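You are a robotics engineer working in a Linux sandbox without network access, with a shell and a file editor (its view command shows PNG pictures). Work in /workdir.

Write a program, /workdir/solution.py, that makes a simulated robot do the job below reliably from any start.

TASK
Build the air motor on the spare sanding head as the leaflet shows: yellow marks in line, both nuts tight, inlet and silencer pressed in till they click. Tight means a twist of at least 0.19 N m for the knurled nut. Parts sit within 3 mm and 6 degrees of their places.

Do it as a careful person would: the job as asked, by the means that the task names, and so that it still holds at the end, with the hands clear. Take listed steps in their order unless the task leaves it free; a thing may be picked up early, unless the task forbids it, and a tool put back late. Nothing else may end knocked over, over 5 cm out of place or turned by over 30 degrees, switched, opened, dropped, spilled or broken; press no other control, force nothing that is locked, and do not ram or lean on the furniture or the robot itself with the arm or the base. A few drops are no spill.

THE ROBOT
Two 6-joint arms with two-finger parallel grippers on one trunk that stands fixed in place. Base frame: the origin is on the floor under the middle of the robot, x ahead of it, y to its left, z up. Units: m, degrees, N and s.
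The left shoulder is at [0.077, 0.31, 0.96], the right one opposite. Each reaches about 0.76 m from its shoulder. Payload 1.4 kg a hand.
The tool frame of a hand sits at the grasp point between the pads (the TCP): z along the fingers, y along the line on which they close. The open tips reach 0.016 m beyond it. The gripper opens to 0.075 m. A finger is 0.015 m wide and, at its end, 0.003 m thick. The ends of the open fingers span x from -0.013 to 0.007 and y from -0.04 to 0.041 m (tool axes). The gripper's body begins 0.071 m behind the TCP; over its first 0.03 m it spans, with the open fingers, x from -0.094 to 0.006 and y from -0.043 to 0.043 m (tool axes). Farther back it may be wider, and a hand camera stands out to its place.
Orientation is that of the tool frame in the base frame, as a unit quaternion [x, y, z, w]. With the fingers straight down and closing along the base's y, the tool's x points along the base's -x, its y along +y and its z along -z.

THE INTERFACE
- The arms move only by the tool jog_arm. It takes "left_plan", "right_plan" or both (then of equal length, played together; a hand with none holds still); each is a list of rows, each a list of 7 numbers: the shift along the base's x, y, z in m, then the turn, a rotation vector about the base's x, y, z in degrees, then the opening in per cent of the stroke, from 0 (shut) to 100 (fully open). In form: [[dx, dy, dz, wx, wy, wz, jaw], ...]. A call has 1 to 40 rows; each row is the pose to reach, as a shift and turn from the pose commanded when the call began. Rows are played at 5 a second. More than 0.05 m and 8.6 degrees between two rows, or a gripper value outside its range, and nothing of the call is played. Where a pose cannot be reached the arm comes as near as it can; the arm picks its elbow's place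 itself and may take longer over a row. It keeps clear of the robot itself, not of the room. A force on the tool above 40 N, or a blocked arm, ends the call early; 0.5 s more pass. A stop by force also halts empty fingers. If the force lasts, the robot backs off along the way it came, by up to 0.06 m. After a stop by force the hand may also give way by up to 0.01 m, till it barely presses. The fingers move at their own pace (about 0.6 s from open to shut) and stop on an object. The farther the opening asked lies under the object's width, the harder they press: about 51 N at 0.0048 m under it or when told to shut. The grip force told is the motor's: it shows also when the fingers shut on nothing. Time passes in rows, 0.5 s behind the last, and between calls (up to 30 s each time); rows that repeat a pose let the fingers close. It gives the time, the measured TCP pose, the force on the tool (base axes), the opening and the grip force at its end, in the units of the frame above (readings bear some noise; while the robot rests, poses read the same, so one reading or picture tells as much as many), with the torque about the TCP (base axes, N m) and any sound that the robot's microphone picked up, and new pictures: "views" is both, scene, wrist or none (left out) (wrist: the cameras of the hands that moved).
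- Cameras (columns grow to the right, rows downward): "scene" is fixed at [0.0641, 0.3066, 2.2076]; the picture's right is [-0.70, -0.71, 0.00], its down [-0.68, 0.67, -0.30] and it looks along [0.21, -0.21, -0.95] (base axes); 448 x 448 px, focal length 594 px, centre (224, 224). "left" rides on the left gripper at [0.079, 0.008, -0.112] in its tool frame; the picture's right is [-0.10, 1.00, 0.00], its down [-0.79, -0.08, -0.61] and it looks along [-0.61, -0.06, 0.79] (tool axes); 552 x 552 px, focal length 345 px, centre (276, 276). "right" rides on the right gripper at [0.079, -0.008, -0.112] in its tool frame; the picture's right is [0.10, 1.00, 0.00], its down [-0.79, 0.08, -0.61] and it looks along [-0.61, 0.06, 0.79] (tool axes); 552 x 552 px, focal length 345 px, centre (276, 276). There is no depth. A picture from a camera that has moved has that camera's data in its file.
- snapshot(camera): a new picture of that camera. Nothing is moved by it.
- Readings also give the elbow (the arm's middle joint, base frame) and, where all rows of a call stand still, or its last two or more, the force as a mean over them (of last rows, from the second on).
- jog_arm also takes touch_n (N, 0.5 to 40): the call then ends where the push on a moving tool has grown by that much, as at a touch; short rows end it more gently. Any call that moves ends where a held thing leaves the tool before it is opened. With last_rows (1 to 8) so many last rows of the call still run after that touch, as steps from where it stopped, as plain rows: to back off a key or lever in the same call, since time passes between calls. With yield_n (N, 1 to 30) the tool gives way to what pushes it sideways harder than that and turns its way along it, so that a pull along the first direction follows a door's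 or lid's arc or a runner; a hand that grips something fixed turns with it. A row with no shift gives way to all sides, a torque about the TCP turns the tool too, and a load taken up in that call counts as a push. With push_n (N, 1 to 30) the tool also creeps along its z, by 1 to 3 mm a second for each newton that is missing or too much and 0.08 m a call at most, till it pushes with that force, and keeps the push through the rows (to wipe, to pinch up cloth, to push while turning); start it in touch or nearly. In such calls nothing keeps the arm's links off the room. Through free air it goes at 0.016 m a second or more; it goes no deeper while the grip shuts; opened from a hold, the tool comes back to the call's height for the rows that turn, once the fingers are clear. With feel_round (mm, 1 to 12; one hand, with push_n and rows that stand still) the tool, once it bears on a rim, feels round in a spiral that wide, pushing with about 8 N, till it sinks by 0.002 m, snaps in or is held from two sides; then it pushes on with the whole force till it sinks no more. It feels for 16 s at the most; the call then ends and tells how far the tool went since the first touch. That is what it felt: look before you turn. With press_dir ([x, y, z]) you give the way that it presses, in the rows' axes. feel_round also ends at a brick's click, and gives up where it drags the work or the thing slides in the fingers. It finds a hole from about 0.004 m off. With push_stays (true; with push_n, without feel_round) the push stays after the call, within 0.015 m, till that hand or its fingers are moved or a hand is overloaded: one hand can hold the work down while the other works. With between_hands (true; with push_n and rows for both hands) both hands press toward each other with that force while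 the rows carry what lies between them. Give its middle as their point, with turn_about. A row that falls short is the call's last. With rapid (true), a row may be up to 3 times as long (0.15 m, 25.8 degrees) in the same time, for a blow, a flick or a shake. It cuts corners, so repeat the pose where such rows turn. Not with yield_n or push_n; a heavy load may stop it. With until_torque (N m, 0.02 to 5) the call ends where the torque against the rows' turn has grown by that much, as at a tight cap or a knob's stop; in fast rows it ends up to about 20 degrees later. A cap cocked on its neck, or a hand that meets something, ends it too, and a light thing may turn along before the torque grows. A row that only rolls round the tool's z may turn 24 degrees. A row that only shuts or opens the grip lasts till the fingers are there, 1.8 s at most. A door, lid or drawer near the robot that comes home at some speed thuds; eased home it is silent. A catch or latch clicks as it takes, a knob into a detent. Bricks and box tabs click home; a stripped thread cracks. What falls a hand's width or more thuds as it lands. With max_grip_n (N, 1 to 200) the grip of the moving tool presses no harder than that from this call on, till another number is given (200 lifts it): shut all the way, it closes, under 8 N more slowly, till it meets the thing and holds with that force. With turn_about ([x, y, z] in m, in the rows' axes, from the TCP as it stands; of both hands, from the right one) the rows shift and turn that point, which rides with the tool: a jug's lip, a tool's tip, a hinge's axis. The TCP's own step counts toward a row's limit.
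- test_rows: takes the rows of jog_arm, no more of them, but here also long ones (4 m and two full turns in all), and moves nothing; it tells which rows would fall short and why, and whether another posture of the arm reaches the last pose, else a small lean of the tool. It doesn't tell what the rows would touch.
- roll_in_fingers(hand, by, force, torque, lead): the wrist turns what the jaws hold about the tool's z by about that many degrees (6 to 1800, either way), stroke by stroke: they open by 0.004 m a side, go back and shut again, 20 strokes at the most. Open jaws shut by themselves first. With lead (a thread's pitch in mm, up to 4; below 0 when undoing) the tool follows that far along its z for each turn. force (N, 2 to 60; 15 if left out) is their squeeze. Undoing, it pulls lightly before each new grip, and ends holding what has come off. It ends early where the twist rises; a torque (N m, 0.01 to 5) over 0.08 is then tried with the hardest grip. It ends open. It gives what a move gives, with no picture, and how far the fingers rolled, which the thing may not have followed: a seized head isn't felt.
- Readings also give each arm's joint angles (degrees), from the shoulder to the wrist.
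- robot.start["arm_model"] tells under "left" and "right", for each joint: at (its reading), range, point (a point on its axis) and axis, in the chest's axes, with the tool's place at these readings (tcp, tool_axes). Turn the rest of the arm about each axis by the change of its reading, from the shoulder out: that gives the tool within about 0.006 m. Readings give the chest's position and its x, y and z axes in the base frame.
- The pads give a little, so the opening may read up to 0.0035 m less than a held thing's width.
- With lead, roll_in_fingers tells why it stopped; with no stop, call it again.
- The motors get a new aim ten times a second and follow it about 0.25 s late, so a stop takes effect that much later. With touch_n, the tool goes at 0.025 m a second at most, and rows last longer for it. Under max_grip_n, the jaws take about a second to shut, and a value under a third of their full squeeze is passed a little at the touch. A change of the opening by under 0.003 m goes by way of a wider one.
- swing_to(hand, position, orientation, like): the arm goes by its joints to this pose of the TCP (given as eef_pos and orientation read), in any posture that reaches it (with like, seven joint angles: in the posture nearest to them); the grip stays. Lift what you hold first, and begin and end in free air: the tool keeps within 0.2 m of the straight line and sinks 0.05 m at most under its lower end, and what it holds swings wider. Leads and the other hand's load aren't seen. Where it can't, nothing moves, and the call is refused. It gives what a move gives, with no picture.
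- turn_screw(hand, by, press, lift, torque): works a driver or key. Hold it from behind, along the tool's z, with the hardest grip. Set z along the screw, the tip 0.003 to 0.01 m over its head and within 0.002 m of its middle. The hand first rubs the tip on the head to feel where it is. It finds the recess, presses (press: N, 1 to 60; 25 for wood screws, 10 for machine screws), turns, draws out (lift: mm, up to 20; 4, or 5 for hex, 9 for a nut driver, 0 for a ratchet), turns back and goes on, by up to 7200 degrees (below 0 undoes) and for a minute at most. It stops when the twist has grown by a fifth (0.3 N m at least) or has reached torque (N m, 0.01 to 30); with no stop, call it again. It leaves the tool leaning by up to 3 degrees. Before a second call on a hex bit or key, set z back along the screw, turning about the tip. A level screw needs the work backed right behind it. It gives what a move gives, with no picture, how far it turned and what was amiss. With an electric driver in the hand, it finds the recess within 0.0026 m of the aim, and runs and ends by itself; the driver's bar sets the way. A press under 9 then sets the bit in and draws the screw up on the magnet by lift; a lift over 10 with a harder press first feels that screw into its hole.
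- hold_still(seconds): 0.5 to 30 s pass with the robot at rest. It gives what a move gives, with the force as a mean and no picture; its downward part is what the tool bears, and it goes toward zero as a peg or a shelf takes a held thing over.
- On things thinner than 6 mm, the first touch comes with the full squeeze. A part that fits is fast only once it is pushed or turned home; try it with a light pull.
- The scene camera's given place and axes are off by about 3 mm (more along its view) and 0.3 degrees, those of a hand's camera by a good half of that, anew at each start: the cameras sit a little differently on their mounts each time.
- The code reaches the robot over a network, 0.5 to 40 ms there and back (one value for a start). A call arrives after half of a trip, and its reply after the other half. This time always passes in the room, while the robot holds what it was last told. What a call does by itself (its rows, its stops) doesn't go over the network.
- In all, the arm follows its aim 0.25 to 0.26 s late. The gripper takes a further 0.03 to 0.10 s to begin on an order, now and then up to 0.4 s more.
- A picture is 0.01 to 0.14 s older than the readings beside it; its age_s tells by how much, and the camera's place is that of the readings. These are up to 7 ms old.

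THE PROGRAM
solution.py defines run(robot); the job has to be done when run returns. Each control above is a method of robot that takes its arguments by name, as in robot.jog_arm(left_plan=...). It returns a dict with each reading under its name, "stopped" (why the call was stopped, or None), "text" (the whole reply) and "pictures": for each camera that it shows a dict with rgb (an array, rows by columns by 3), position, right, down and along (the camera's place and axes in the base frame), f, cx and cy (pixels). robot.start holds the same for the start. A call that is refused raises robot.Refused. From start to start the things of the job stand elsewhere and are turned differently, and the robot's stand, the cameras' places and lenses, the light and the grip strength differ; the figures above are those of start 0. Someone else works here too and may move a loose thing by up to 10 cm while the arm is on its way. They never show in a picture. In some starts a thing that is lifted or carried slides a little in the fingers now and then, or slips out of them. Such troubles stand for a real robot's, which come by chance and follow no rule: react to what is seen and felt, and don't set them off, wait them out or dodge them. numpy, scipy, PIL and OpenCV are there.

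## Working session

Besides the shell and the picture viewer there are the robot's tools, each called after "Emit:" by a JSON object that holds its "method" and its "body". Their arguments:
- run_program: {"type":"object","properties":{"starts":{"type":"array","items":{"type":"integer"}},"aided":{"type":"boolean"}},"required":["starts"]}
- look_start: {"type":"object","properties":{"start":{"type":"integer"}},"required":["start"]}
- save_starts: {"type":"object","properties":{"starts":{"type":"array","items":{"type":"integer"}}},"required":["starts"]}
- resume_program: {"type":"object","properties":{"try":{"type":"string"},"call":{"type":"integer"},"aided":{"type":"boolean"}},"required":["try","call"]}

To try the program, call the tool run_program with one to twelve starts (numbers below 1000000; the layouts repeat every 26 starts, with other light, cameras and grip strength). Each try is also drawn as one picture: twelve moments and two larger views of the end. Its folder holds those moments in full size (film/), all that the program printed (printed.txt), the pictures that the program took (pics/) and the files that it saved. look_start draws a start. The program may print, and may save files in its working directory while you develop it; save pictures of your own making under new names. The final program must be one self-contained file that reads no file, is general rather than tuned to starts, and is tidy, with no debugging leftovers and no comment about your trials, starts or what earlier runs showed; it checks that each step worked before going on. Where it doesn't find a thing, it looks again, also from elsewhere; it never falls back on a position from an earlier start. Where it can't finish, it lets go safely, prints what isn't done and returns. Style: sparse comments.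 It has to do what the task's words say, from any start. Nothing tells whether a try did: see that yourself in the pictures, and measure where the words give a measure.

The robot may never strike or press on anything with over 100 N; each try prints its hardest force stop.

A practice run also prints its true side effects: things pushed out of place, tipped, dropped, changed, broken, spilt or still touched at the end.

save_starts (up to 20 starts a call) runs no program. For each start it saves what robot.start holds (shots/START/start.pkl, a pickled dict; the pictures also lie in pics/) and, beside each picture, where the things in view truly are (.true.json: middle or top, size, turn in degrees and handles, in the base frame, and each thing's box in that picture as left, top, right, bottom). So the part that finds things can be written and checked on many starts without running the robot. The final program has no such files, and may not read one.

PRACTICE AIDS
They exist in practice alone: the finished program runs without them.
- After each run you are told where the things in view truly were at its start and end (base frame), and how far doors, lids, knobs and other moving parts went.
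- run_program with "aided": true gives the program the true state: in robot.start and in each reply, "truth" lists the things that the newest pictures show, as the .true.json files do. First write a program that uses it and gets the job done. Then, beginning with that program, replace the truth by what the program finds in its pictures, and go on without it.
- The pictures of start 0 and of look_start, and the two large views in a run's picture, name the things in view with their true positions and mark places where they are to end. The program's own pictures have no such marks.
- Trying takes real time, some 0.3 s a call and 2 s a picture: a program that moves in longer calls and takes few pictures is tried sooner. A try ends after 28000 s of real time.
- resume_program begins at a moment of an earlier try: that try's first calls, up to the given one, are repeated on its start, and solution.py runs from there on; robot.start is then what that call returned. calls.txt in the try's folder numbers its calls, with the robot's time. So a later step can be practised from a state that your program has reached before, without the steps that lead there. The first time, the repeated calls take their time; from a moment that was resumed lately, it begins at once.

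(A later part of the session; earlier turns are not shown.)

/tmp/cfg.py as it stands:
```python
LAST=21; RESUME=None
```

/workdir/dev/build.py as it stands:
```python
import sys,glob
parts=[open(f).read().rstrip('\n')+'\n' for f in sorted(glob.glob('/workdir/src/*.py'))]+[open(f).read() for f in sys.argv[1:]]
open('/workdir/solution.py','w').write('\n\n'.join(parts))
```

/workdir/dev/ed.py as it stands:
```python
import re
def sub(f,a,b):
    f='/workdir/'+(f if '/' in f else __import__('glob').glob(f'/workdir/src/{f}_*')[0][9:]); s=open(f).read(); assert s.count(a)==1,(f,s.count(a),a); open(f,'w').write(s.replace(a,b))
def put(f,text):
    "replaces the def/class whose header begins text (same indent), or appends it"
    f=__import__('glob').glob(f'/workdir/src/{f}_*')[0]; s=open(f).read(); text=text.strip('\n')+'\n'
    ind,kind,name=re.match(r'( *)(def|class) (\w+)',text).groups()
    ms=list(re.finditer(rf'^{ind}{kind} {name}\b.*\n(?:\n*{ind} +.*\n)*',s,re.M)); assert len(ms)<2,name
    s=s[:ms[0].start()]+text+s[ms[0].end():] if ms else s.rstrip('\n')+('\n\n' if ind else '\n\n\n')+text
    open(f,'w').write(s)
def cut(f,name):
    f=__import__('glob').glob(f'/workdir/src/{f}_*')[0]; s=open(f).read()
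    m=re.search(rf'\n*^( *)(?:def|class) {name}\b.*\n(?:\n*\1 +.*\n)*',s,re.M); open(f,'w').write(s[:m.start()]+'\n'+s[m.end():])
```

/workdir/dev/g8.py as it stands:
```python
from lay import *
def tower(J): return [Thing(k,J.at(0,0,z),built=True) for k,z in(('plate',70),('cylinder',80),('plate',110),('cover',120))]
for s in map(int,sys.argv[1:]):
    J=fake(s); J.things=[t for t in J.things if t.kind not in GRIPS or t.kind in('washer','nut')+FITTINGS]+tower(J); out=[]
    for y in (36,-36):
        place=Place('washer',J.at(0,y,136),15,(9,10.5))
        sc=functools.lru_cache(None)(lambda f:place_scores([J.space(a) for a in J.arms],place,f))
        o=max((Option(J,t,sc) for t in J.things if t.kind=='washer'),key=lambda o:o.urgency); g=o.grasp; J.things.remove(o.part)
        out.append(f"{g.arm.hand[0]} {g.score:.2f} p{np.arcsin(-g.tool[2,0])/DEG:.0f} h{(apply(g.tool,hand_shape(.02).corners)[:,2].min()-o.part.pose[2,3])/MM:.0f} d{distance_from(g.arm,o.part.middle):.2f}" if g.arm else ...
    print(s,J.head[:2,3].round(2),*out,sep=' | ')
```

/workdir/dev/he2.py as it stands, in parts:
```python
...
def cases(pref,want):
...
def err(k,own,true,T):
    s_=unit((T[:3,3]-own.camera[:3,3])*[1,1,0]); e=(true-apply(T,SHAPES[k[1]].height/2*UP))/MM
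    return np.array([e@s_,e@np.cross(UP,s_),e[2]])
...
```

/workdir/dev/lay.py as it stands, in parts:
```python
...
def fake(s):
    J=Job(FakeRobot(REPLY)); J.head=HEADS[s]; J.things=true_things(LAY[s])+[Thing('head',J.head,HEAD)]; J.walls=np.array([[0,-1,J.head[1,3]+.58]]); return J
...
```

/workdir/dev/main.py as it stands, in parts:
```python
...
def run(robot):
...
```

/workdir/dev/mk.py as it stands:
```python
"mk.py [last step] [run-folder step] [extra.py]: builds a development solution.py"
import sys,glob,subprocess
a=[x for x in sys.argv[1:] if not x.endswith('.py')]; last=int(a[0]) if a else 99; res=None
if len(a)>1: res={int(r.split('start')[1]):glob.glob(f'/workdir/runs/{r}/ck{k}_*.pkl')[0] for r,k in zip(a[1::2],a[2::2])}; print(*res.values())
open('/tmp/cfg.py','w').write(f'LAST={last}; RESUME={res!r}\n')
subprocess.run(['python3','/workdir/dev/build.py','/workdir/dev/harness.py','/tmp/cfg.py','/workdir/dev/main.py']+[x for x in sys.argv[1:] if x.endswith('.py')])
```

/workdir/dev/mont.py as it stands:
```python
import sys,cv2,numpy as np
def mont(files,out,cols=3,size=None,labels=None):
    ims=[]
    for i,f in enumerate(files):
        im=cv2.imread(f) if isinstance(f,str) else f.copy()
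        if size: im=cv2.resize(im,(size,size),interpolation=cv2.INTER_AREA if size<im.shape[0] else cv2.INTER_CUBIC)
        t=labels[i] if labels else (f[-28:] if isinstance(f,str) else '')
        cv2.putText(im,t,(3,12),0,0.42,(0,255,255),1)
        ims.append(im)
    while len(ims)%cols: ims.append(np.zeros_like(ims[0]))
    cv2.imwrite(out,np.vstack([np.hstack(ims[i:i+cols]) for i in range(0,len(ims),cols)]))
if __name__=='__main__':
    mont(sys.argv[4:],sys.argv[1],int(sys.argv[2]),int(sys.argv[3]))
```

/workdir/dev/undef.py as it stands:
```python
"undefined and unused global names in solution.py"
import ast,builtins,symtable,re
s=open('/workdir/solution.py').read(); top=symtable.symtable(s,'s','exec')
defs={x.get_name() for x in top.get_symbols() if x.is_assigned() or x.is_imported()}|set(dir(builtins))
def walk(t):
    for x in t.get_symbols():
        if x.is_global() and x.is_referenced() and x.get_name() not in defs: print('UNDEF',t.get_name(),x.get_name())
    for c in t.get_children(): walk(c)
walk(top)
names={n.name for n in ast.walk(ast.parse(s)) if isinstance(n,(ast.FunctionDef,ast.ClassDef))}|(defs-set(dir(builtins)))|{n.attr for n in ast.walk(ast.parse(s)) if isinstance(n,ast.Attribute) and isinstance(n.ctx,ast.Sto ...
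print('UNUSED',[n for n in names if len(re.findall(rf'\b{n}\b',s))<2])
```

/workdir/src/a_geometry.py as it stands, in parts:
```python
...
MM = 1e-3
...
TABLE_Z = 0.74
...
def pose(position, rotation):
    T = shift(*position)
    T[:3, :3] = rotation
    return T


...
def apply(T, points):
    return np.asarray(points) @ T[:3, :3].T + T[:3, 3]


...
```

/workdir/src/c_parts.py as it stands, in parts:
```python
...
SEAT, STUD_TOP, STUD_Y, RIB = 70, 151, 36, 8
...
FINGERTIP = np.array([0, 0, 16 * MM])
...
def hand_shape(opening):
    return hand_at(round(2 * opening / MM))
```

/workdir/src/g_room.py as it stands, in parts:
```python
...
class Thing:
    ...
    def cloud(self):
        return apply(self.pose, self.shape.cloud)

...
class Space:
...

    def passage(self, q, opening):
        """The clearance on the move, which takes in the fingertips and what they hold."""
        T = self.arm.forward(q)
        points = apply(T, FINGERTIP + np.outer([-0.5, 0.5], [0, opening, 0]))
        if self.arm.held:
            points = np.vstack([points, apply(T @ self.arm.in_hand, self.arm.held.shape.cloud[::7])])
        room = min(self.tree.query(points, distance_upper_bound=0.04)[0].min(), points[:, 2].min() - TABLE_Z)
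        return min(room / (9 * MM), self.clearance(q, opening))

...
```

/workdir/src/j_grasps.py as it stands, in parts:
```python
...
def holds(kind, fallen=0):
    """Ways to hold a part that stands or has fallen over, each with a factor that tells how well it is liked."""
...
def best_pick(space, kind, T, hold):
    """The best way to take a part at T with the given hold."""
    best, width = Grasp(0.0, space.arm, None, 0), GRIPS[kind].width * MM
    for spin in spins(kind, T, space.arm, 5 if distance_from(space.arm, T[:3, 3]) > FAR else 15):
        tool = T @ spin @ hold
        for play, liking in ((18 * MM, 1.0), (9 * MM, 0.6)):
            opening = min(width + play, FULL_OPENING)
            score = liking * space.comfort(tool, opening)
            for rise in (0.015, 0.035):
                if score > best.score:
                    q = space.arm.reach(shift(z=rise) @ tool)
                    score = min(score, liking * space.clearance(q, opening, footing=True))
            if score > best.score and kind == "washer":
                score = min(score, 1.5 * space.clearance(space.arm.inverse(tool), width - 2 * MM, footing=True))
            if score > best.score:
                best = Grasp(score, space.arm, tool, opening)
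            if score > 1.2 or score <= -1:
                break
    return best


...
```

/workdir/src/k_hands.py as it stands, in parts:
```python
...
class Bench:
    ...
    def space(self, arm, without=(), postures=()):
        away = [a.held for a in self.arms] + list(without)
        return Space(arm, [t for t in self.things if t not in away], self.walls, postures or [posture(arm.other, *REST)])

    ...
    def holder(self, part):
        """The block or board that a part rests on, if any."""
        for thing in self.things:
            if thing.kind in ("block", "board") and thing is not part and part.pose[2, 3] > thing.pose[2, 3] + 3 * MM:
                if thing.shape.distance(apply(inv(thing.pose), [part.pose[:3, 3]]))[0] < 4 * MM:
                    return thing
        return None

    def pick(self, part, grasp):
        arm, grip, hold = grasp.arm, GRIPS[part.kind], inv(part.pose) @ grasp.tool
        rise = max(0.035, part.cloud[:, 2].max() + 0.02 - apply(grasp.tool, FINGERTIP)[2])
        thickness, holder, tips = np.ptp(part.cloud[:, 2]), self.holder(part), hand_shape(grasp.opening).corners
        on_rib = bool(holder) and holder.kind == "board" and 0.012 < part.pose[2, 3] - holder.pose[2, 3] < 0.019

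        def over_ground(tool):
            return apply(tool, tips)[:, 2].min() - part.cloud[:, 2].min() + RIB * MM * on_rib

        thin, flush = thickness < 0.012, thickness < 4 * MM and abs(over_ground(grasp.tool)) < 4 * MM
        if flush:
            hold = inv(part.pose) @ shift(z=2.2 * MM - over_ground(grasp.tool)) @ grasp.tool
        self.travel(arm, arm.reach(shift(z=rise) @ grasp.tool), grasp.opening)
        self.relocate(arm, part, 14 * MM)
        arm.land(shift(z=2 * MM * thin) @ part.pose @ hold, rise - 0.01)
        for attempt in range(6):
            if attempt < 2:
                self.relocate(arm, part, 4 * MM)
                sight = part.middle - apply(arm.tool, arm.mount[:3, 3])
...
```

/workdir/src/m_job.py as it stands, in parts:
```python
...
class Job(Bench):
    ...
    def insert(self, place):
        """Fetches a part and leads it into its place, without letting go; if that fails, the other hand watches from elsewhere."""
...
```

Emit:
{"method": "run_program", "body": {"starts": [66,48,56,76,45,44,80,77], "aided": true}}

```text
start 66: the program ran to its end; ended at 190 s after 114 calls; force stops 0; side effects: none; picture: runs/036_start66/film.png
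truly, at the start (base frame, m): ball bearing middle [0.367, 0.139, 0.744], turned -101.0 degrees; ball bearing middle [0.384, -0.119, 0.744], turned -120.0 degrees; motor shaft middle [0.64, 0.25, 0.781], turned -91.0 degrees; end plate middle [0.406, 0.238, 0.745], turned 94.0 degrees; end plate middle [0.411, -0.198, 0.745], turned 1.0 degrees; rotor middle [0.367, 0.35, 0.755], turned 28.0 degrees; motor cylinder middle [0.802, 0.337, 0.755], turned 90.0 degrees; vane middle [0.633, 0.299, 0.761], turned -91.0 degrees; vane middle [0.665, 0.299, 0.761], turned -91.0 degrees; motor cover middle [0.556, -0.149, 0.754], turned 175.0 degrees; knurled nut middle [0.389, -0.115, 0.757], turned 90.0 degrees; knurled nut middle [0.47, -0.113, 0.749], turned 108.0 degrees; air inlet middle [0.473, -0.357, 0.762], turned -112.0 degrees; silencer middle [0.595, -0.383, 0.764], turned -83.0 degrees
truly, at the end (base frame, m): ball bearing middle [0.367, 0.139, 0.744], turned -101.0 degrees; ball bearing middle [0.384, -0.119, 0.744], turned -120.0 degrees; motor shaft middle [0.64, 0.25, 0.781], turned -91.0 degrees; end plate middle [0.406, 0.238, 0.745], turned 94.0 degrees; end plate middle [0.411, -0.198, 0.745], turned 1.0 degrees; motor cylinder middle [0.802, 0.337, 0.755], turned 90.0 degrees; vane middle [0.537, 0.301, 0.761], turned -91.0 degrees; vane middle [0.569, 0.3, 0.761], turned -91.0 degrees; vane middle [0.601, 0.3, 0.761], turned -91.0 degrees; vane middle [0.633, 0.299, 0.761], turned -91.0 degrees; vane middle [0.665, 0.299, 0.761], turned -91.0 degrees; motor cover middle [0.556, -0.149, 0.754], turned 175.0 degrees; washer middle [0.54, 0.012, 0.811], turned -48.0 degrees; washer middle [0.54, 0.084, 0.811], turned -51.0 degrees; knurled nut middle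 [0.389, -0.115, 0.757], turned 90.0 degrees; knurled nut middle [0.47, -0.113, 0.749], turned 108.0 degrees

start 48: the program ran to its end; ended at 205 s after 122 calls; force stops 0; side effects: none; picture: runs/036_start48/film.png
truly, at the start (base frame, m): ball bearing middle [0.515, 0.232, 0.744], turned 114.0 degrees; ball bearing middle [0.549, -0.147, 0.744], turned 91.0 degrees; motor shaft middle [0.603, 0.33, 0.781], turned -93.0 degrees; end plate middle [0.418, 0.3, 0.745], turned -69.0 degrees; end plate middle [0.451, -0.192, 0.745], turned 25.0 degrees; rotor middle [0.578, 0.171, 0.755], turned -160.0 degrees; motor cylinder middle [0.799, 0.366, 0.755], turned 37.0 degrees; vane middle [0.501, 0.384, 0.761], turned -93.0 degrees; vane middle [0.533, 0.382, 0.761], turned -93.0 degrees; vane middle [0.565, 0.381, 0.761], turned -93.0 degrees; vane middle [0.597, 0.379, 0.761], turned -93.0 degrees; vane middle [0.629, 0.377, 0.761], turned -93.0 degrees; motor cover middle [0.637, -0.216, 0.754], turned -95.0 degrees; washer middle [0.409, -0.308, 0.757], turned -82.0 degrees; washer middle [0.415, -0.352, 0.757], turned -82.0 degrees; knurled nut middle [0.548, -0.216, 0.749], turned 36.0 degrees
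truly, at the end (base frame, m): ball bearing middle [0.515, 0.232, 0.744], turned 114.0 degrees; ball bearing middle [0.549, -0.147, 0.744], turned 91.0 degrees; motor shaft middle [0.603, 0.33, 0.781], turned -93.0 degrees; end plate middle [0.418, 0.3, 0.745], turned -69.0 degrees; end plate middle [0.451, -0.192, 0.745], turned 25.0 degrees; rotor middle [0.578, 0.171, 0.755], turned -160.0 degrees; motor cylinder middle [0.799, 0.366, 0.755], turned 37.0 degrees; vane middle [0.597, 0.379, 0.761], turned -93.0 degrees; vane middle [0.629, 0.377, 0.761], turned -93.0 degrees; motor cover middle [0.637, -0.216, 0.754], turned -95.0 degrees; washer middle [0.54, 0.034, 0.811], turned -58.0 degrees; washer middle [0.54, -0.038, 0.811], turned -83.0 degrees; knurled nut middle [0.548, -0.216, 0.749], turned 36.0 degrees; knurled nut middle [0.521, -0.44, 0.749], turned -141.0 degrees; air inlet middle [0.657, -0.403, 0.762], turned -103.0 degrees; silencer middle [0.442, -0.214, 0.774], turned 166.0 degrees

start 56: the program ran to its end; ended at 272 s after 163 calls; force stops 0; side effects: none; picture: runs/036_start56/film.png
truly, at the start (base frame, m): ball bearing middle [0.377, 0.055, 0.744], turned -160.0 degrees; ball bearing middle [0.385, -0.131, 0.744], turned -114.0 degrees; motor shaft middle [0.63, 0.247, 0.781], turned -62.0 degrees; end plate middle [0.378, 0.269, 0.745], turned 25.0 degrees; end plate middle [0.499, -0.216, 0.745], turned -103.0 degrees; rotor middle [0.431, 0.172, 0.755], turned -177.0 degrees; motor cylinder middle [0.555, 0.492, 0.755], turned -172.0 degrees; vane middle [0.515, 0.242, 0.761], turned -62.0 degrees; vane middle [0.544, 0.257, 0.761], turned -62.0 degrees; vane middle [0.572, 0.272, 0.761], turned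 -62.0 degrees; vane middle [0.6, 0.287, 0.761], turned -62.0 degrees; vane middle [0.628, 0.302, 0.761], turned -62.0 degrees; motor cover middle [0.395, -0.298, 0.754], turned -180.0 degrees; washer middle [0.615, -0.223, 0.757], turned -77.0 degrees; washer middle [0.625, -0.266, 0.757], turned -77.0 degrees; knurled nut middle [0.372, -0.038, 0.749], turned 4.0 degrees
truly, at the end (base frame, m): ball bearing middle [0.377, 0.055, 0.744], turned -160.0 degrees; ball bearing middle [0.385, -0.131, 0.744], turned -114.0 degrees; motor shaft middle [0.63, 0.247, 0.781], turned -62.0 degrees; end plate middle [0.378, 0.269, 0.745], turned 25.0 degrees; end plate middle [0.499, -0.216, 0.745], turned -103.0 degrees; rotor middle [0.431, 0.172, 0.755], turned -177.0 degrees; motor cylinder middle [0.555, 0.492, 0.755], turned -172.0 degrees; vane middle [0.515, 0.242, 0.761], turned -62.0 degrees; vane middle [0.544, 0.257, 0.761], turned -62.0 degrees; vane middle [0.572, 0.272, 0.761], turned -62.0 degrees; vane middle [0.6, 0.287, 0.761], turned -62.0 degrees; vane middle [0.628, 0.302, 0.761], turned -62.0 degrees; motor cover middle [0.395, -0.298, 0.754], turned -180.0 degrees; washer middle [0.54, 0.034, 0.811], turned -50.0 degrees; washer middle [0.54, -0.038, 0.811], turned -51.0 degrees; knurled nut middle [0.372, -0.038, 0.749], turned 4.0 degrees

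start 76: the program ran to its end; ended at 202 s after 119 calls; force stops 0; side effects: none; picture: runs/036_start76/film.png
truly, at the start (base frame, m): ball bearing middle [0.333, 0.343, 0.744], turned -176.0 degrees; motor shaft middle [0.572, 0.429, 0.781], turned -84.0 degrees; end plate middle [0.32, 0.209, 0.745], turned -16.0 degrees; end plate middle [0.311, 0.027, 0.745], turned -76.0 degrees; rotor middle [0.478, 0.565, 0.755], turned 74.0 degrees; motor cylinder middle [0.548, 0.32, 0.755], turned 27.0 degrees; vane middle [0.463, 0.466, 0.761], turned -84.0 degrees; vane middle [0.495, 0.469, 0.761], turned -84.0 degrees; vane middle [0.527, 0.473, 0.761], turned -84.0 degrees; vane middle [0.559, 0.476, 0.761], turned -84.0 degrees; vane middle [0.591, 0.48, 0.761], turned -84.0 degrees; motor cover middle [0.352, -0.177, 0.754], turned 174.0 degrees; washer middle [0.457, -0.215, 0.757], turned -90.0 degrees; washer middle [0.457, -0.259, 0.757], turned -90.0 degrees; knurled nut middle [0.5, -0.054, 0.749], turned -129.0 degrees; knurled nut middle [0.517, -0.217, 0.757], turned -86.0 degrees
truly, at the end (base frame, m): ball bearing middle [0.333, 0.343, 0.744], turned -176.0 degrees; ball bearing middle [0.639, -0.104, 0.744], turned 47.0 degrees; motor shaft middle [0.572, 0.429, 0.781], turned -84.0 degrees; end plate middle [0.32, 0.209, 0.745], turned -16.0 degrees; end plate middle [0.311, 0.027, 0.745], turned -76.0 degrees; rotor middle [0.478, 0.565, 0.755], turned 74.0 degrees; motor cylinder middle [0.548, 0.32, 0.755], turned 27.0 degrees; vane middle [0.495, 0.469, 0.761], turned -84.0 degrees; vane middle [0.527, 0.473, 0.761], turned -84.0 degrees; vane middle [0.559, 0.476, 0.761], turned -84.0 degrees; motor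 cover middle [0.352, -0.177, 0.754], turned 174.0 degrees; washer middle [0.49, 0.062, 0.811], turned -50.0 degrees; washer middle [0.49, 0.134, 0.811], turned -42.0 degrees; knurled nut middle [0.5, -0.054, 0.749], turned -129.0 degrees; knurled nut middle [0.517, -0.217, 0.757], turned -86.0 degrees; air inlet middle [0.597, -0.302, 0.762], turned -55.0 degrees

start 45: the program ran to its end; ended at 203 s after 116 calls; force stops 0; side effects: none; picture: runs/036_start45/film.png
truly, at the start (base frame, m): ball bearing middle [0.28, 0.054, 0.744], turned 28.0 degrees; ball bearing middle [0.313, -0.105, 0.744], turned 102.0 degrees; motor shaft middle [0.555, 0.36, 0.781], turned -94.0 degrees; end plate middle [0.344, 0.225, 0.745], turned 43.0 degrees; end plate middle [0.379, -0.139, 0.745], turned -86.0 degrees; rotor middle [0.429, 0.494, 0.755], turned -82.0 degrees; motor cylinder middle [0.35, 0.426, 0.755], turned 179.0 degrees; vane middle [0.455, 0.417, 0.761], turned -94.0 degrees; vane middle [0.487, 0.414, 0.761], turned -94.0 degrees; vane middle [0.519, 0.412, 0.761], turned -94.0 degrees; vane middle [0.551, 0.41, 0.761], turned -94.0 degrees; vane middle [0.583, 0.407, 0.761], turned -94.0 degrees; motor cover middle [0.495, -0.15, 0.754], turned 25.0 degrees; washer middle [0.307, -0.305, 0.757], turned -85.0 degrees; washer middle [0.311, -0.349, 0.757], turned -85.0 degrees; knurled nut middle [0.261, -0.118, 0.749], turned 43.0 degrees
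truly, at the end (base frame, m): ball bearing middle [0.28, 0.054, 0.744], turned 28.0 degrees; ball bearing middle [0.313, -0.105, 0.744], turned 102.0 degrees; motor shaft middle [0.555, 0.36, 0.781], turned -94.0 degrees; end plate middle [0.344, 0.225, 0.745], turned 43.0 degrees; end plate middle [0.379, -0.139, 0.745], turned -86.0 degrees; rotor middle [0.429, 0.494, 0.755], turned -82.0 degrees; motor cylinder middle [0.35, 0.426, 0.755], turned 179.0 degrees; vane middle [0.455, 0.417, 0.761], turned -94.0 degrees; vane middle [0.583, 0.407, 0.761], turned -94.0 degrees; motor cover middle [0.495, -0.15, 0.754], turned 25.0 degrees; washer middle [0.44, 0.084, 0.811], turned -155.0 degrees; washer middle [0.44, 0.012, 0.811], turned 65.0 degrees; knurled nut middle [0.261, -0.118, 0.749], turned 43.0 degrees; knurled nut middle [0.554, -0.304, 0.749], turned 174.0 degrees; air inlet middle [0.541, -0.374, 0.762], turned 140.0 degrees; silencer middle [0.635, -0.255, 0.764], turned -147.0 degrees

start 44: the program ran to its end; ended at 251 s after 143 calls; force stops 0; side effects: none; picture: runs/036_start44/film.png
truly, at the start (base frame, m): ball bearing middle [0.261, 0.226, 0.744], turned -163.0 degrees; ball bearing middle [0.197, -0.364, 0.744], turned 179.0 degrees; motor shaft middle [0.514, 0.286, 0.781], turned -114.0 degrees; end plate middle [0.232, -0.009, 0.745], turned 58.0 degrees; end plate middle [0.248, -0.198, 0.745], turned -83.0 degrees; rotor middle [0.312, 0.097, 0.755], turned -175.0 degrees; motor cylinder middle [0.418, 0.139, 0.755], turned -79.0 degrees; vane middle [0.438, 0.373, 0.761], turned -114.0 degrees; vane middle [0.467, 0.36, 0.761], turned -114.0 degrees; vane middle [0.497, 0.347, 0.761], turned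 -114.0 degrees; vane middle [0.526, 0.334, 0.761], turned -114.0 degrees; vane middle [0.555, 0.321, 0.761], turned -114.0 degrees; motor cover middle [0.485, -0.246, 0.754], turned 95.0 degrees; washer middle [0.269, -0.377, 0.757], turned -77.0 degrees; washer middle [0.278, -0.42, 0.757], turned -77.0 degrees; knurled nut middle [0.485, -0.38, 0.749], turned 160.0 degrees
truly, at the end (base frame, m): ball bearing middle [0.261, 0.226, 0.744], turned -163.0 degrees; ball bearing middle [0.197, -0.364, 0.744], turned 179.0 degrees; motor shaft middle [0.514, 0.286, 0.781], turned -114.0 degrees; end plate middle [0.232, -0.009, 0.745], turned 58.0 degrees; end plate middle [0.248, -0.198, 0.745], turned -83.0 degrees; rotor middle [0.312, 0.097, 0.755], turned -175.0 degrees; motor cylinder middle [0.418, 0.139, 0.755], turned -79.0 degrees; vane middle [0.438, 0.373, 0.761], turned -114.0 degrees; vane middle [0.467, 0.36, 0.761], turned -114.0 degrees; vane middle [0.497, 0.347, 0.761], turned -114.0 degrees; vane middle [0.526, 0.334, 0.761], turned -114.0 degrees; motor cover middle [0.485, -0.246, 0.754], turned 95.0 degrees; washer middle [0.266, -0.379, 0.757], turned -73.0 degrees; knurled nut middle [0.485, -0.38, 0.749], turned 160.0 degrees; knurled nut middle [0.34, -0.213, 0.749], turned 66.0 degrees; air inlet middle [0.34, -0.372, 0.77], turned -63.0 degrees
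103 TROUBLE the fingers missed the washer

start 80: the program ran to its end; ended at 207 s after 120 calls; force stops 0; side effects: none; picture: runs/036_start80/film.png
truly, at the start (base frame, m): ball bearing middle [0.385, -0.176, 0.744], turned -49.0 degrees; ball bearing middle [0.419, -0.261, 0.744], turned 32.0 degrees; motor shaft middle [0.641, 0.231, 0.781], turned -84.0 degrees; end plate middle [0.451, 0.127, 0.745], turned 11.0 degrees; end plate middle [0.387, 0.003, 0.745], turned 102.0 degrees; rotor middle [0.554, 0.447, 0.755], turned 9.0 degrees; motor cylinder middle [0.443, 0.34, 0.755], turned 71.0 degrees; vane middle [0.533, 0.269, 0.761], turned -84.0 degrees; vane middle [0.565, 0.272, 0.761], turned -84.0 degrees; vane middle [0.597, 0.276, 0.761], turned -84.0 degrees; vane middle [0.629, 0.279, 0.761], turned -84.0 degrees; vane middle [0.661, 0.282, 0.761], turned -84.0 degrees; motor cover middle [0.622, -0.226, 0.754], turned 16.0 degrees; washer middle [0.486, -0.352, 0.757], turned -124.0 degrees; washer middle [0.461, -0.388, 0.757], turned -124.0 degrees; knurled nut middle [0.377, -0.324, 0.749], turned -121.0 degrees
truly, at the end (base frame, m): ball bearing middle [0.385, -0.176, 0.744], turned -49.0 degrees; ball bearing middle [0.419, -0.261, 0.744], turned 32.0 degrees; motor shaft middle [0.641, 0.231, 0.781], turned -84.0 degrees; end plate middle [0.451, 0.127, 0.745], turned 11.0 degrees; end plate middle [0.387, 0.003, 0.745], turned 102.0 degrees; vane middle [0.629, 0.279, 0.761], turned -84.0 degrees; vane middle [0.661, 0.282, 0.761], turned -84.0 degrees; motor cover middle [0.622, -0.226, 0.754], turned 16.0 degrees; washer middle [0.54, -0.088, 0.811], turned -57.0 degrees; washer middle [0.54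, -0.016, 0.811], turned -64.0 degrees; knurled nut middle [0.377, -0.324, 0.749], turned -121.0 degrees; knurled nut middle [0.508, -0.225, 0.749], turned -101.0 degrees; air inlet middle [0.675, -0.093, 0.762], turned 104.0 degrees; silencer middle [0.559, -0.366, 0.764], turned -68.0 degrees; leaflet middle [0.831, 0.047, 0.873], turned -97.0 degrees; parts board middle [0.531, -0.409, 0.75], turned -124.0 degrees

start 77: the program ran to its end; ended at 193 s after 115 calls; force stops 0; side effects: none; picture: runs/036_start77/film.png
truly, at the start (base frame, m): ball bearing middle [0.321, 0.202, 0.744], turned -24.0 degrees; ball bearing middle [0.315, -0.091, 0.744], turned -175.0 degrees; motor shaft middle [0.599, 0.278, 0.781], turned -85.0 degrees; end plate middle [0.541, 0.116, 0.745], turned -132.0 degrees; end plate middle [0.325, -0.373, 0.745], turned 170.0 degrees; rotor middle [0.696, 0.312, 0.755], turned -179.0 degrees; motor cylinder middle [0.404, 0.262, 0.755], turned -63.0 degrees; vane middle [0.491, 0.317, 0.761], turned -85.0 degrees; vane middle [0.523, 0.32, 0.761], turned -85.0 degrees; vane middle [0.555, 0.323, 0.761], turned -85.0 degrees; vane middle [0.587, 0.326, 0.761], turned -85.0 degrees; vane middle [0.619, 0.329, 0.761], turned -85.0 degrees; motor cover middle [0.515, -0.254, 0.754], turned -50.0 degrees; washer middle [0.446, -0.375, 0.757], turned -94.0 degrees; washer middle [0.443, -0.419, 0.757], turned -94.0 degrees; knurled nut middle [0.79, -0.403, 0.749], turned -8.0 degrees
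truly, at the end (base frame, m): ball bearing middle [0.321, 0.202, 0.744], turned -24.0 degrees; ball bearing middle [0.315, -0.091, 0.744], turned -175.0 degrees; motor shaft middle [0.599, 0.278, 0.781], turned -85.0 degrees; end plate middle [0.541, 0.116, 0.745], turned -132.0 degrees; end plate middle [0.325, -0.373, 0.745], turned 170.0 degrees; rotor middle [0.696, 0.312, 0.755], turned -179.0 degrees; motor cylinder middle [0.404, 0.262, 0.755], turned -63.0 degrees; motor cover middle [0.515, -0.254, 0.754], turned -50.0 degrees; washer middle [0.49, -0.016, 0.811], turned -69.0 degrees; washer middle [0.491, -0.088, 0.811], turned 16.0 degrees; knurled nut middle [0.79, -0.403, 0.749], turned -8.0 degrees; air inlet middle [0.331, -0.227, 0.762], turned -82.0 degrees; silencer middle [0.407, -0.404, 0.764], turned 39.0 degrees; leaflet middle [0.787, -0.033, 0.873], turned -103.0 degrees; parts board middle [0.512, -0.401, 0.75], turned -94.0 degrees; vane block middle [0.557, 0.301, 0.754], turned -85.0 degrees
```

```bash
cd /workdir/dev; grep -h -E "touch|engage|TROUBLE|width|STOP" ../runs/036_start{66,48,56,44}/log.txt | cut -c3-100 | grep -v Traceback | tr '\n' ';' | sed 's/  */ /g'; echo; python3 he2.py 036 washer; ./lg 036_start44 88 106 2 | cut -c1-120
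```

```text
73 touch -0.5 [0.97 0.08 -0.23];74 width 16.1 24.5;80 engage [1. -2.1 -11.4 -0.1 -0.1 0.] 0.6;83 engage [0.3 -0.2 7.7 -0. -0. -0.] 0.6;95 touch -0.4 [0.92 -0.08 -0.39];96 width 15.8 26.8;102 engage [1.2 0.6 -5.3 0.3 -0.5 0.] 0.6;105 engage [2.3 1.2 1.3 0.2 -0. -0.] 0.5;109 engage [-0.9 -0.9 6.9 0.3 -0.2 -0.] 0.5;75 touch 1.3 [0.91 0.28 -0.3];76 width 16.1 24.5;82 engage [0.9 -1.5 -7.5 -2.4 3.4 -0.] 0.9;86 engage [-1.4 2. 0.1 0.1 0.1 0.] 0.9;90 engage [-1.6 1.4 0.2 -0.1 0.4 0.] 0.9;94 engage [2.3 1.5 8. 4.6 -6.4 -0.1] 0.8;106 touch 1.3 [0.84 0.39 -0.38];107 width 14.8 24.1;113 engage [2.4 -1.6 -7.3 1.7 -2.2 -0.] 0.9;117 engage [3. 0.7 8.5 -3.8 7. -0.1] 0.8;125 touch 1.1 [0.89 0.35 -0.29];126 width 15.6 25.1;132 engage [-1.1 1.5 -9. 0.8 -0.3 -0.] 0.8;135 engage [2. 1.1 8.7 -3.7 4.7 -0.] 1.0;147 touch 0.5 [0.89 0.1 -0.45];148 width 15.7 25.8;154 engage [3.1 1.2 -7.6 0.3 -1.7 0.] 0.7;158 engage [1.3 0.6 6. 0.5 -0.8 0.] 0.6;75 touch 0.7 [0.38 0.05 -0.92];76 width 15.9 25.2;82 engage [0.3 2.5 -9. -0.1 0. 0.] 0.3;85 engage [-1.3 1.7 -0. -1. -0.2 0.] 0.4;89 engage [-0.1 0.2 6. 2. 0.5 0.] 0.5;101 width 0.1 13.7; 103 TROUBLE the fingers missed the washer;
89 held [0 .2 .2 .2 -1.4 0] .69 68
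89 engage [-.1 .2 6. 2. .5 0] .5
94 STEP 14
94 FETCH washer [.27 -.377 .756] right .93 pitch 0
96 relocate washer [.4 -.3 0 .7 .4 0] .98 48
97 land [-.31 -.05 .13 .11 -.11 .4] [-2.1 -.9 -.1] q3 138
98 relocate washer [.1 0 0 .1 .4 0] .83 48
98 pick miss [2.8 1.2 -1.6] [.2 .1 .1]
99 land [-.2 -.13 .01 .29 -.21 .13] [-.1 -.3 .6] q3 137
100 relocate washer [.1 .1 0 -.1 .1 0] .79 48
100 pick miss [.2 .4 -.6] [0 -.1 0]
101 width .1 13.7
103 TROUBLE the fingers missed the washerTraceback (most recent call last):
  File "/workdir/dev/he2.py", line 19, in <module>
    for run,n,s,k,own,true in cases(sys.argv[1],sys.argv[2]):
                              ~~~~~^^^^^^^^^^^^^^^^^^^^^^^^^
  File "/workdir/dev/he2.py", line 6, in cases
    run=d.split('/')[-1]; R=truths_of(run); H0=true_head(run)
                                               ~~~~~~~~~^^^^^
  File "/workdir/dev/lib.py", line 100, in true_head
    R=truths_of(run); H=job_at(run,9999).head
                        ~~~~~~^^^^^^^^^^
  File "/workdir/dev/lib.py", line 80, in job_at
    return pickle.load(open(max(c for c in cks if c[0]<=n)[1],'rb'))[0]
                            ~~~^^^^^^^^^^^^^^^^^^^^^^^^^^^
ValueError: max() iterable argument is empty
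```

```bash
cd /workdir/dev; sed -n 94,105p lib.py; sed -i "s/R=truths_of(run); H=job_at(run,9999).head/R=truths_of(run); H=pickle.load(open(glob.glob(f'\/workdir\/runs\/{run}\/k*.pkl')[0],'rb'))[5]/" lib.py; cat > wf2.py <<'EOF'
from he2 import *
print(*[f"{run[9:]}:{n} {err(k,own,true,k[3]).round(1)}" for run,n,s,k,own,true in cases(sys.argv[1],'washer')],sep='; ')
EOF
python3 wf2.py 036 | sed 's/  */ /g'
```

```text
def truths_of(run):
    f=open(f'/workdir/runs/{run}/truth.pkl','rb'); R={}
    while 1:
        try: n,t=pickle.load(f); R[n]=t
        except EOFError: return R
def true_head(run):
    R=truths_of(run); H=job_at(run,9999).head
    P=[t[1] for n in R for t in R[n] if t[0] in('plate','cylinder') and norm(np.array(t[1][:2])-H[:2,3])<.008 and t[1][2]<.84]
    return np.r_[np.mean(P,0)[:2],.74]
def true_near(R,n,kind,p):
    c=[t for k in (n,n-1) for t in R.get(k,[]) if t[0]==kind]
    return min(c,key=lambda t:norm(np.array(t[1])-p)) if c else None
numpy/_core/fromnumeric.py:3860: RuntimeWarning: Mean of empty slice.
  return _methods._mean(a, axis=axis, dtype=dtype,
numpy/_core/_methods.py:144: RuntimeWarning: invalid value encountered in scalar divide
  ret = ret.dtype.type(ret / rcount)
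Traceback (most recent call last):
  File "/workdir/dev/wf2.py", line 2, in <module>
    print(*[f"{run[9:]}:{n} {err(k,own,true,k[3]).round(1)}" for run,n,s,k,own,true in cases(sys.argv[1],'washer')],sep='; ')
                                                                                       ~~~~~^^^^^^^^^^^^^^^^^^^^^^
  File "/workdir/dev/he2.py", line 6, in cases
    run=d.split('/')[-1]; R=truths_of(run); H0=true_head(run)
                                               ~~~~~~~~~^^^^^
  File "/workdir/dev/lib.py", line 102, in true_head
    return np.r_[np.mean(P,0)[:2],.74]
                 ~~~~~~~~~~~~^^^^
IndexError: invalid index to scalar variable.
```

```bash
cd /workdir/dev; cat > /tmp/e6.py <<'EOF'
import sys; sys.path.insert(0,'/workdir/dev')
from ed import *
sub('g','''    def passage(self, q, opening):''','''    def grounded(self, T, opening):
        """Whether a fingertip is close over something that it can feel for."""
        tips = apply(T, FINGERTIP + np.outer([-0.5, 0.5], [0, opening, 0]))
        return min(tips[:, 2].min() - TABLE_Z, self.tree.query(tips)[0].min()) < 6.5 * MM

    def passage(self, q, opening):''')
sub('j','''width - 2 * MM, footing=True))
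''','''width - 2 * MM, footing=True))
                score *= 1 if space.grounded(tool, opening) else 0.3
''')
sub('k','''        thickness, holder, tips = np.ptp(part.cloud[:, 2]), self.holder(part), hand_shape(grasp.opening).corners
        on_rib = bool(holder) and holder.kind == "board" and 0.012 < part.pose[2, 3] - holder.pose[2, 3] < 0.019

        def over_ground(tool):
            return apply(tool, tips)[:, 2].min() - part.cloud[:, 2].min() + RIB * MM * on_rib

        thin, flush = thickness < 0.012, thickness < 4 * MM and abs(over_ground(grasp.tool)) < 4 * MM
''','''        thickness, beside_rib = np.ptp(part.cloud[:, 2]), apply(grasp.tool, FINGERTIP)[2] < part.cloud[:, 2].min()

        def over_ground(tool):
            return apply(tool, hand_shape(grasp.opening).corners)[:, 2].min() - part.cloud[:, 2].min() + RIB * MM * beside_rib

        thin, flush = thickness < 0.012, thickness < 4 * MM and self.space(arm, [part]).grounded(grasp.tool, grasp.opening)
''')
EOF
python3 /tmp/e6.py; python3 g8.py 18 14 19; python3 - <<'EOF'
from lib import *
print([round(apply(h,FINGERTIP)[2]/MM,1) for h,_ in holds('washer')])
EOF
python3 mk.py 21; python3 undef.py
```

```text
18 | [ 0.39 -0.05] | r 1.82 p-15 h-6 d0.25 | r 0.93 p0 h1 d0.22
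14 | [0.54 0.05] | r 0.63 p45 h-6 d0.49 | r 0.69 p40 h-6 d0.49
19 | [0.44 0.05] | r 0.73 p-25 h-6 d0.26 | r 1.41 p-20 h-6 d0.25
[np.float64(-2.1), np.float64(4.4), np.float64(-2.6), np.float64(3.9), np.float64(-3.0), np.float64(3.5), np.float64(-3.5), np.float64(3.0), np.float64(-3.9), np.float64(2.6), np.float64(-4.4), np.float64(2.1), np.float64(-5.0), np.float64(1.5), np.float64(-5.5), np.float64(1.0), np.float64(-6.0), np.float64(0.5), np.float64(-5.5), np.float64(1.0), np.float64(-5.0), np.float64(1.5), np.float64(-4.4), np.float64(2.1), np.float64(-3.9), np.float64(2.6), np.float64(-3.5), np.float64(3.0), np.float64(-3.0), np.float64(3.5), np.float64(-2.6), np.float64(3.9), np.float64(-2.1), np.float64(4.4), np.float64(-1.8), np.float64(4.7)]
UNDEF log JOB
UNDEF dump_state JOB
UNDEF run JOB
UNDEF run experiment
UNUSED ['KEEP', '__getattr__', 'true_things', '__setstate__', 'extra']
```

```bash
cd /workdir/dev; python3 - <<'EOF'
from ed import *
sub('g','''        tips = apply(T, FINGERTIP + np.outer([-0.5, 0.5], [0, opening, 0]))
        return min(tips''','''        corners = hand_shape(opening).corners
        tips = apply(T, corners[corners[:, 2] > 0])
        return min(tips''')
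EOF
python3 g8.py 18 14 19; python3 mk.py 21
```

```text
18 | [ 0.39 -0.05] | r 1.82 p-15 h-6 d0.25 | r 0.93 p0 h1 d0.22
14 | [0.54 0.05] | r 0.63 p45 h-6 d0.49 | r 0.69 p40 h-6 d0.49
19 | [0.44 0.05] | r 0.73 p-25 h-6 d0.26 | r 1.41 p-20 h-6 d0.25
```

```bash
cd /workdir/dev; python3 - <<'EOF'
from lay import *
for s in (14,18): print([t.kind[:3] for t in fake(s).things])
EOF
python3 g8.py 24 4 0
```

```text
['bea', 'bea', 'sha', 'pla', 'pla', 'rot', 'cyl', 'van', 'van', 'cov', 'was', 'was', 'nut', 'nut', 'inl', 'sil', 'hea']
['bea', 'bea', 'sha', 'pla', 'pla', 'rot', 'cyl', 'van', 'van', 'van', 'van', 'van', 'cov', 'was', 'was', 'nut', 'nut', 'inl', 'sil', 'boa', 'blo', 'hea']
24 | [0.49 0.1 ] | r 0.90 p45 h-6 d0.40 | r 1.25 p35 h-6 d0.41
4 | [ 0.54 -0.  ] | r 1.10 p40 h-6 d0.56 | r 1.34 p35 h-6 d0.57
0 | [ 0.49 -0.  ] | r 1.36 p30 h-6 d0.40 | r 1.61 p25 h-6 d0.40
```

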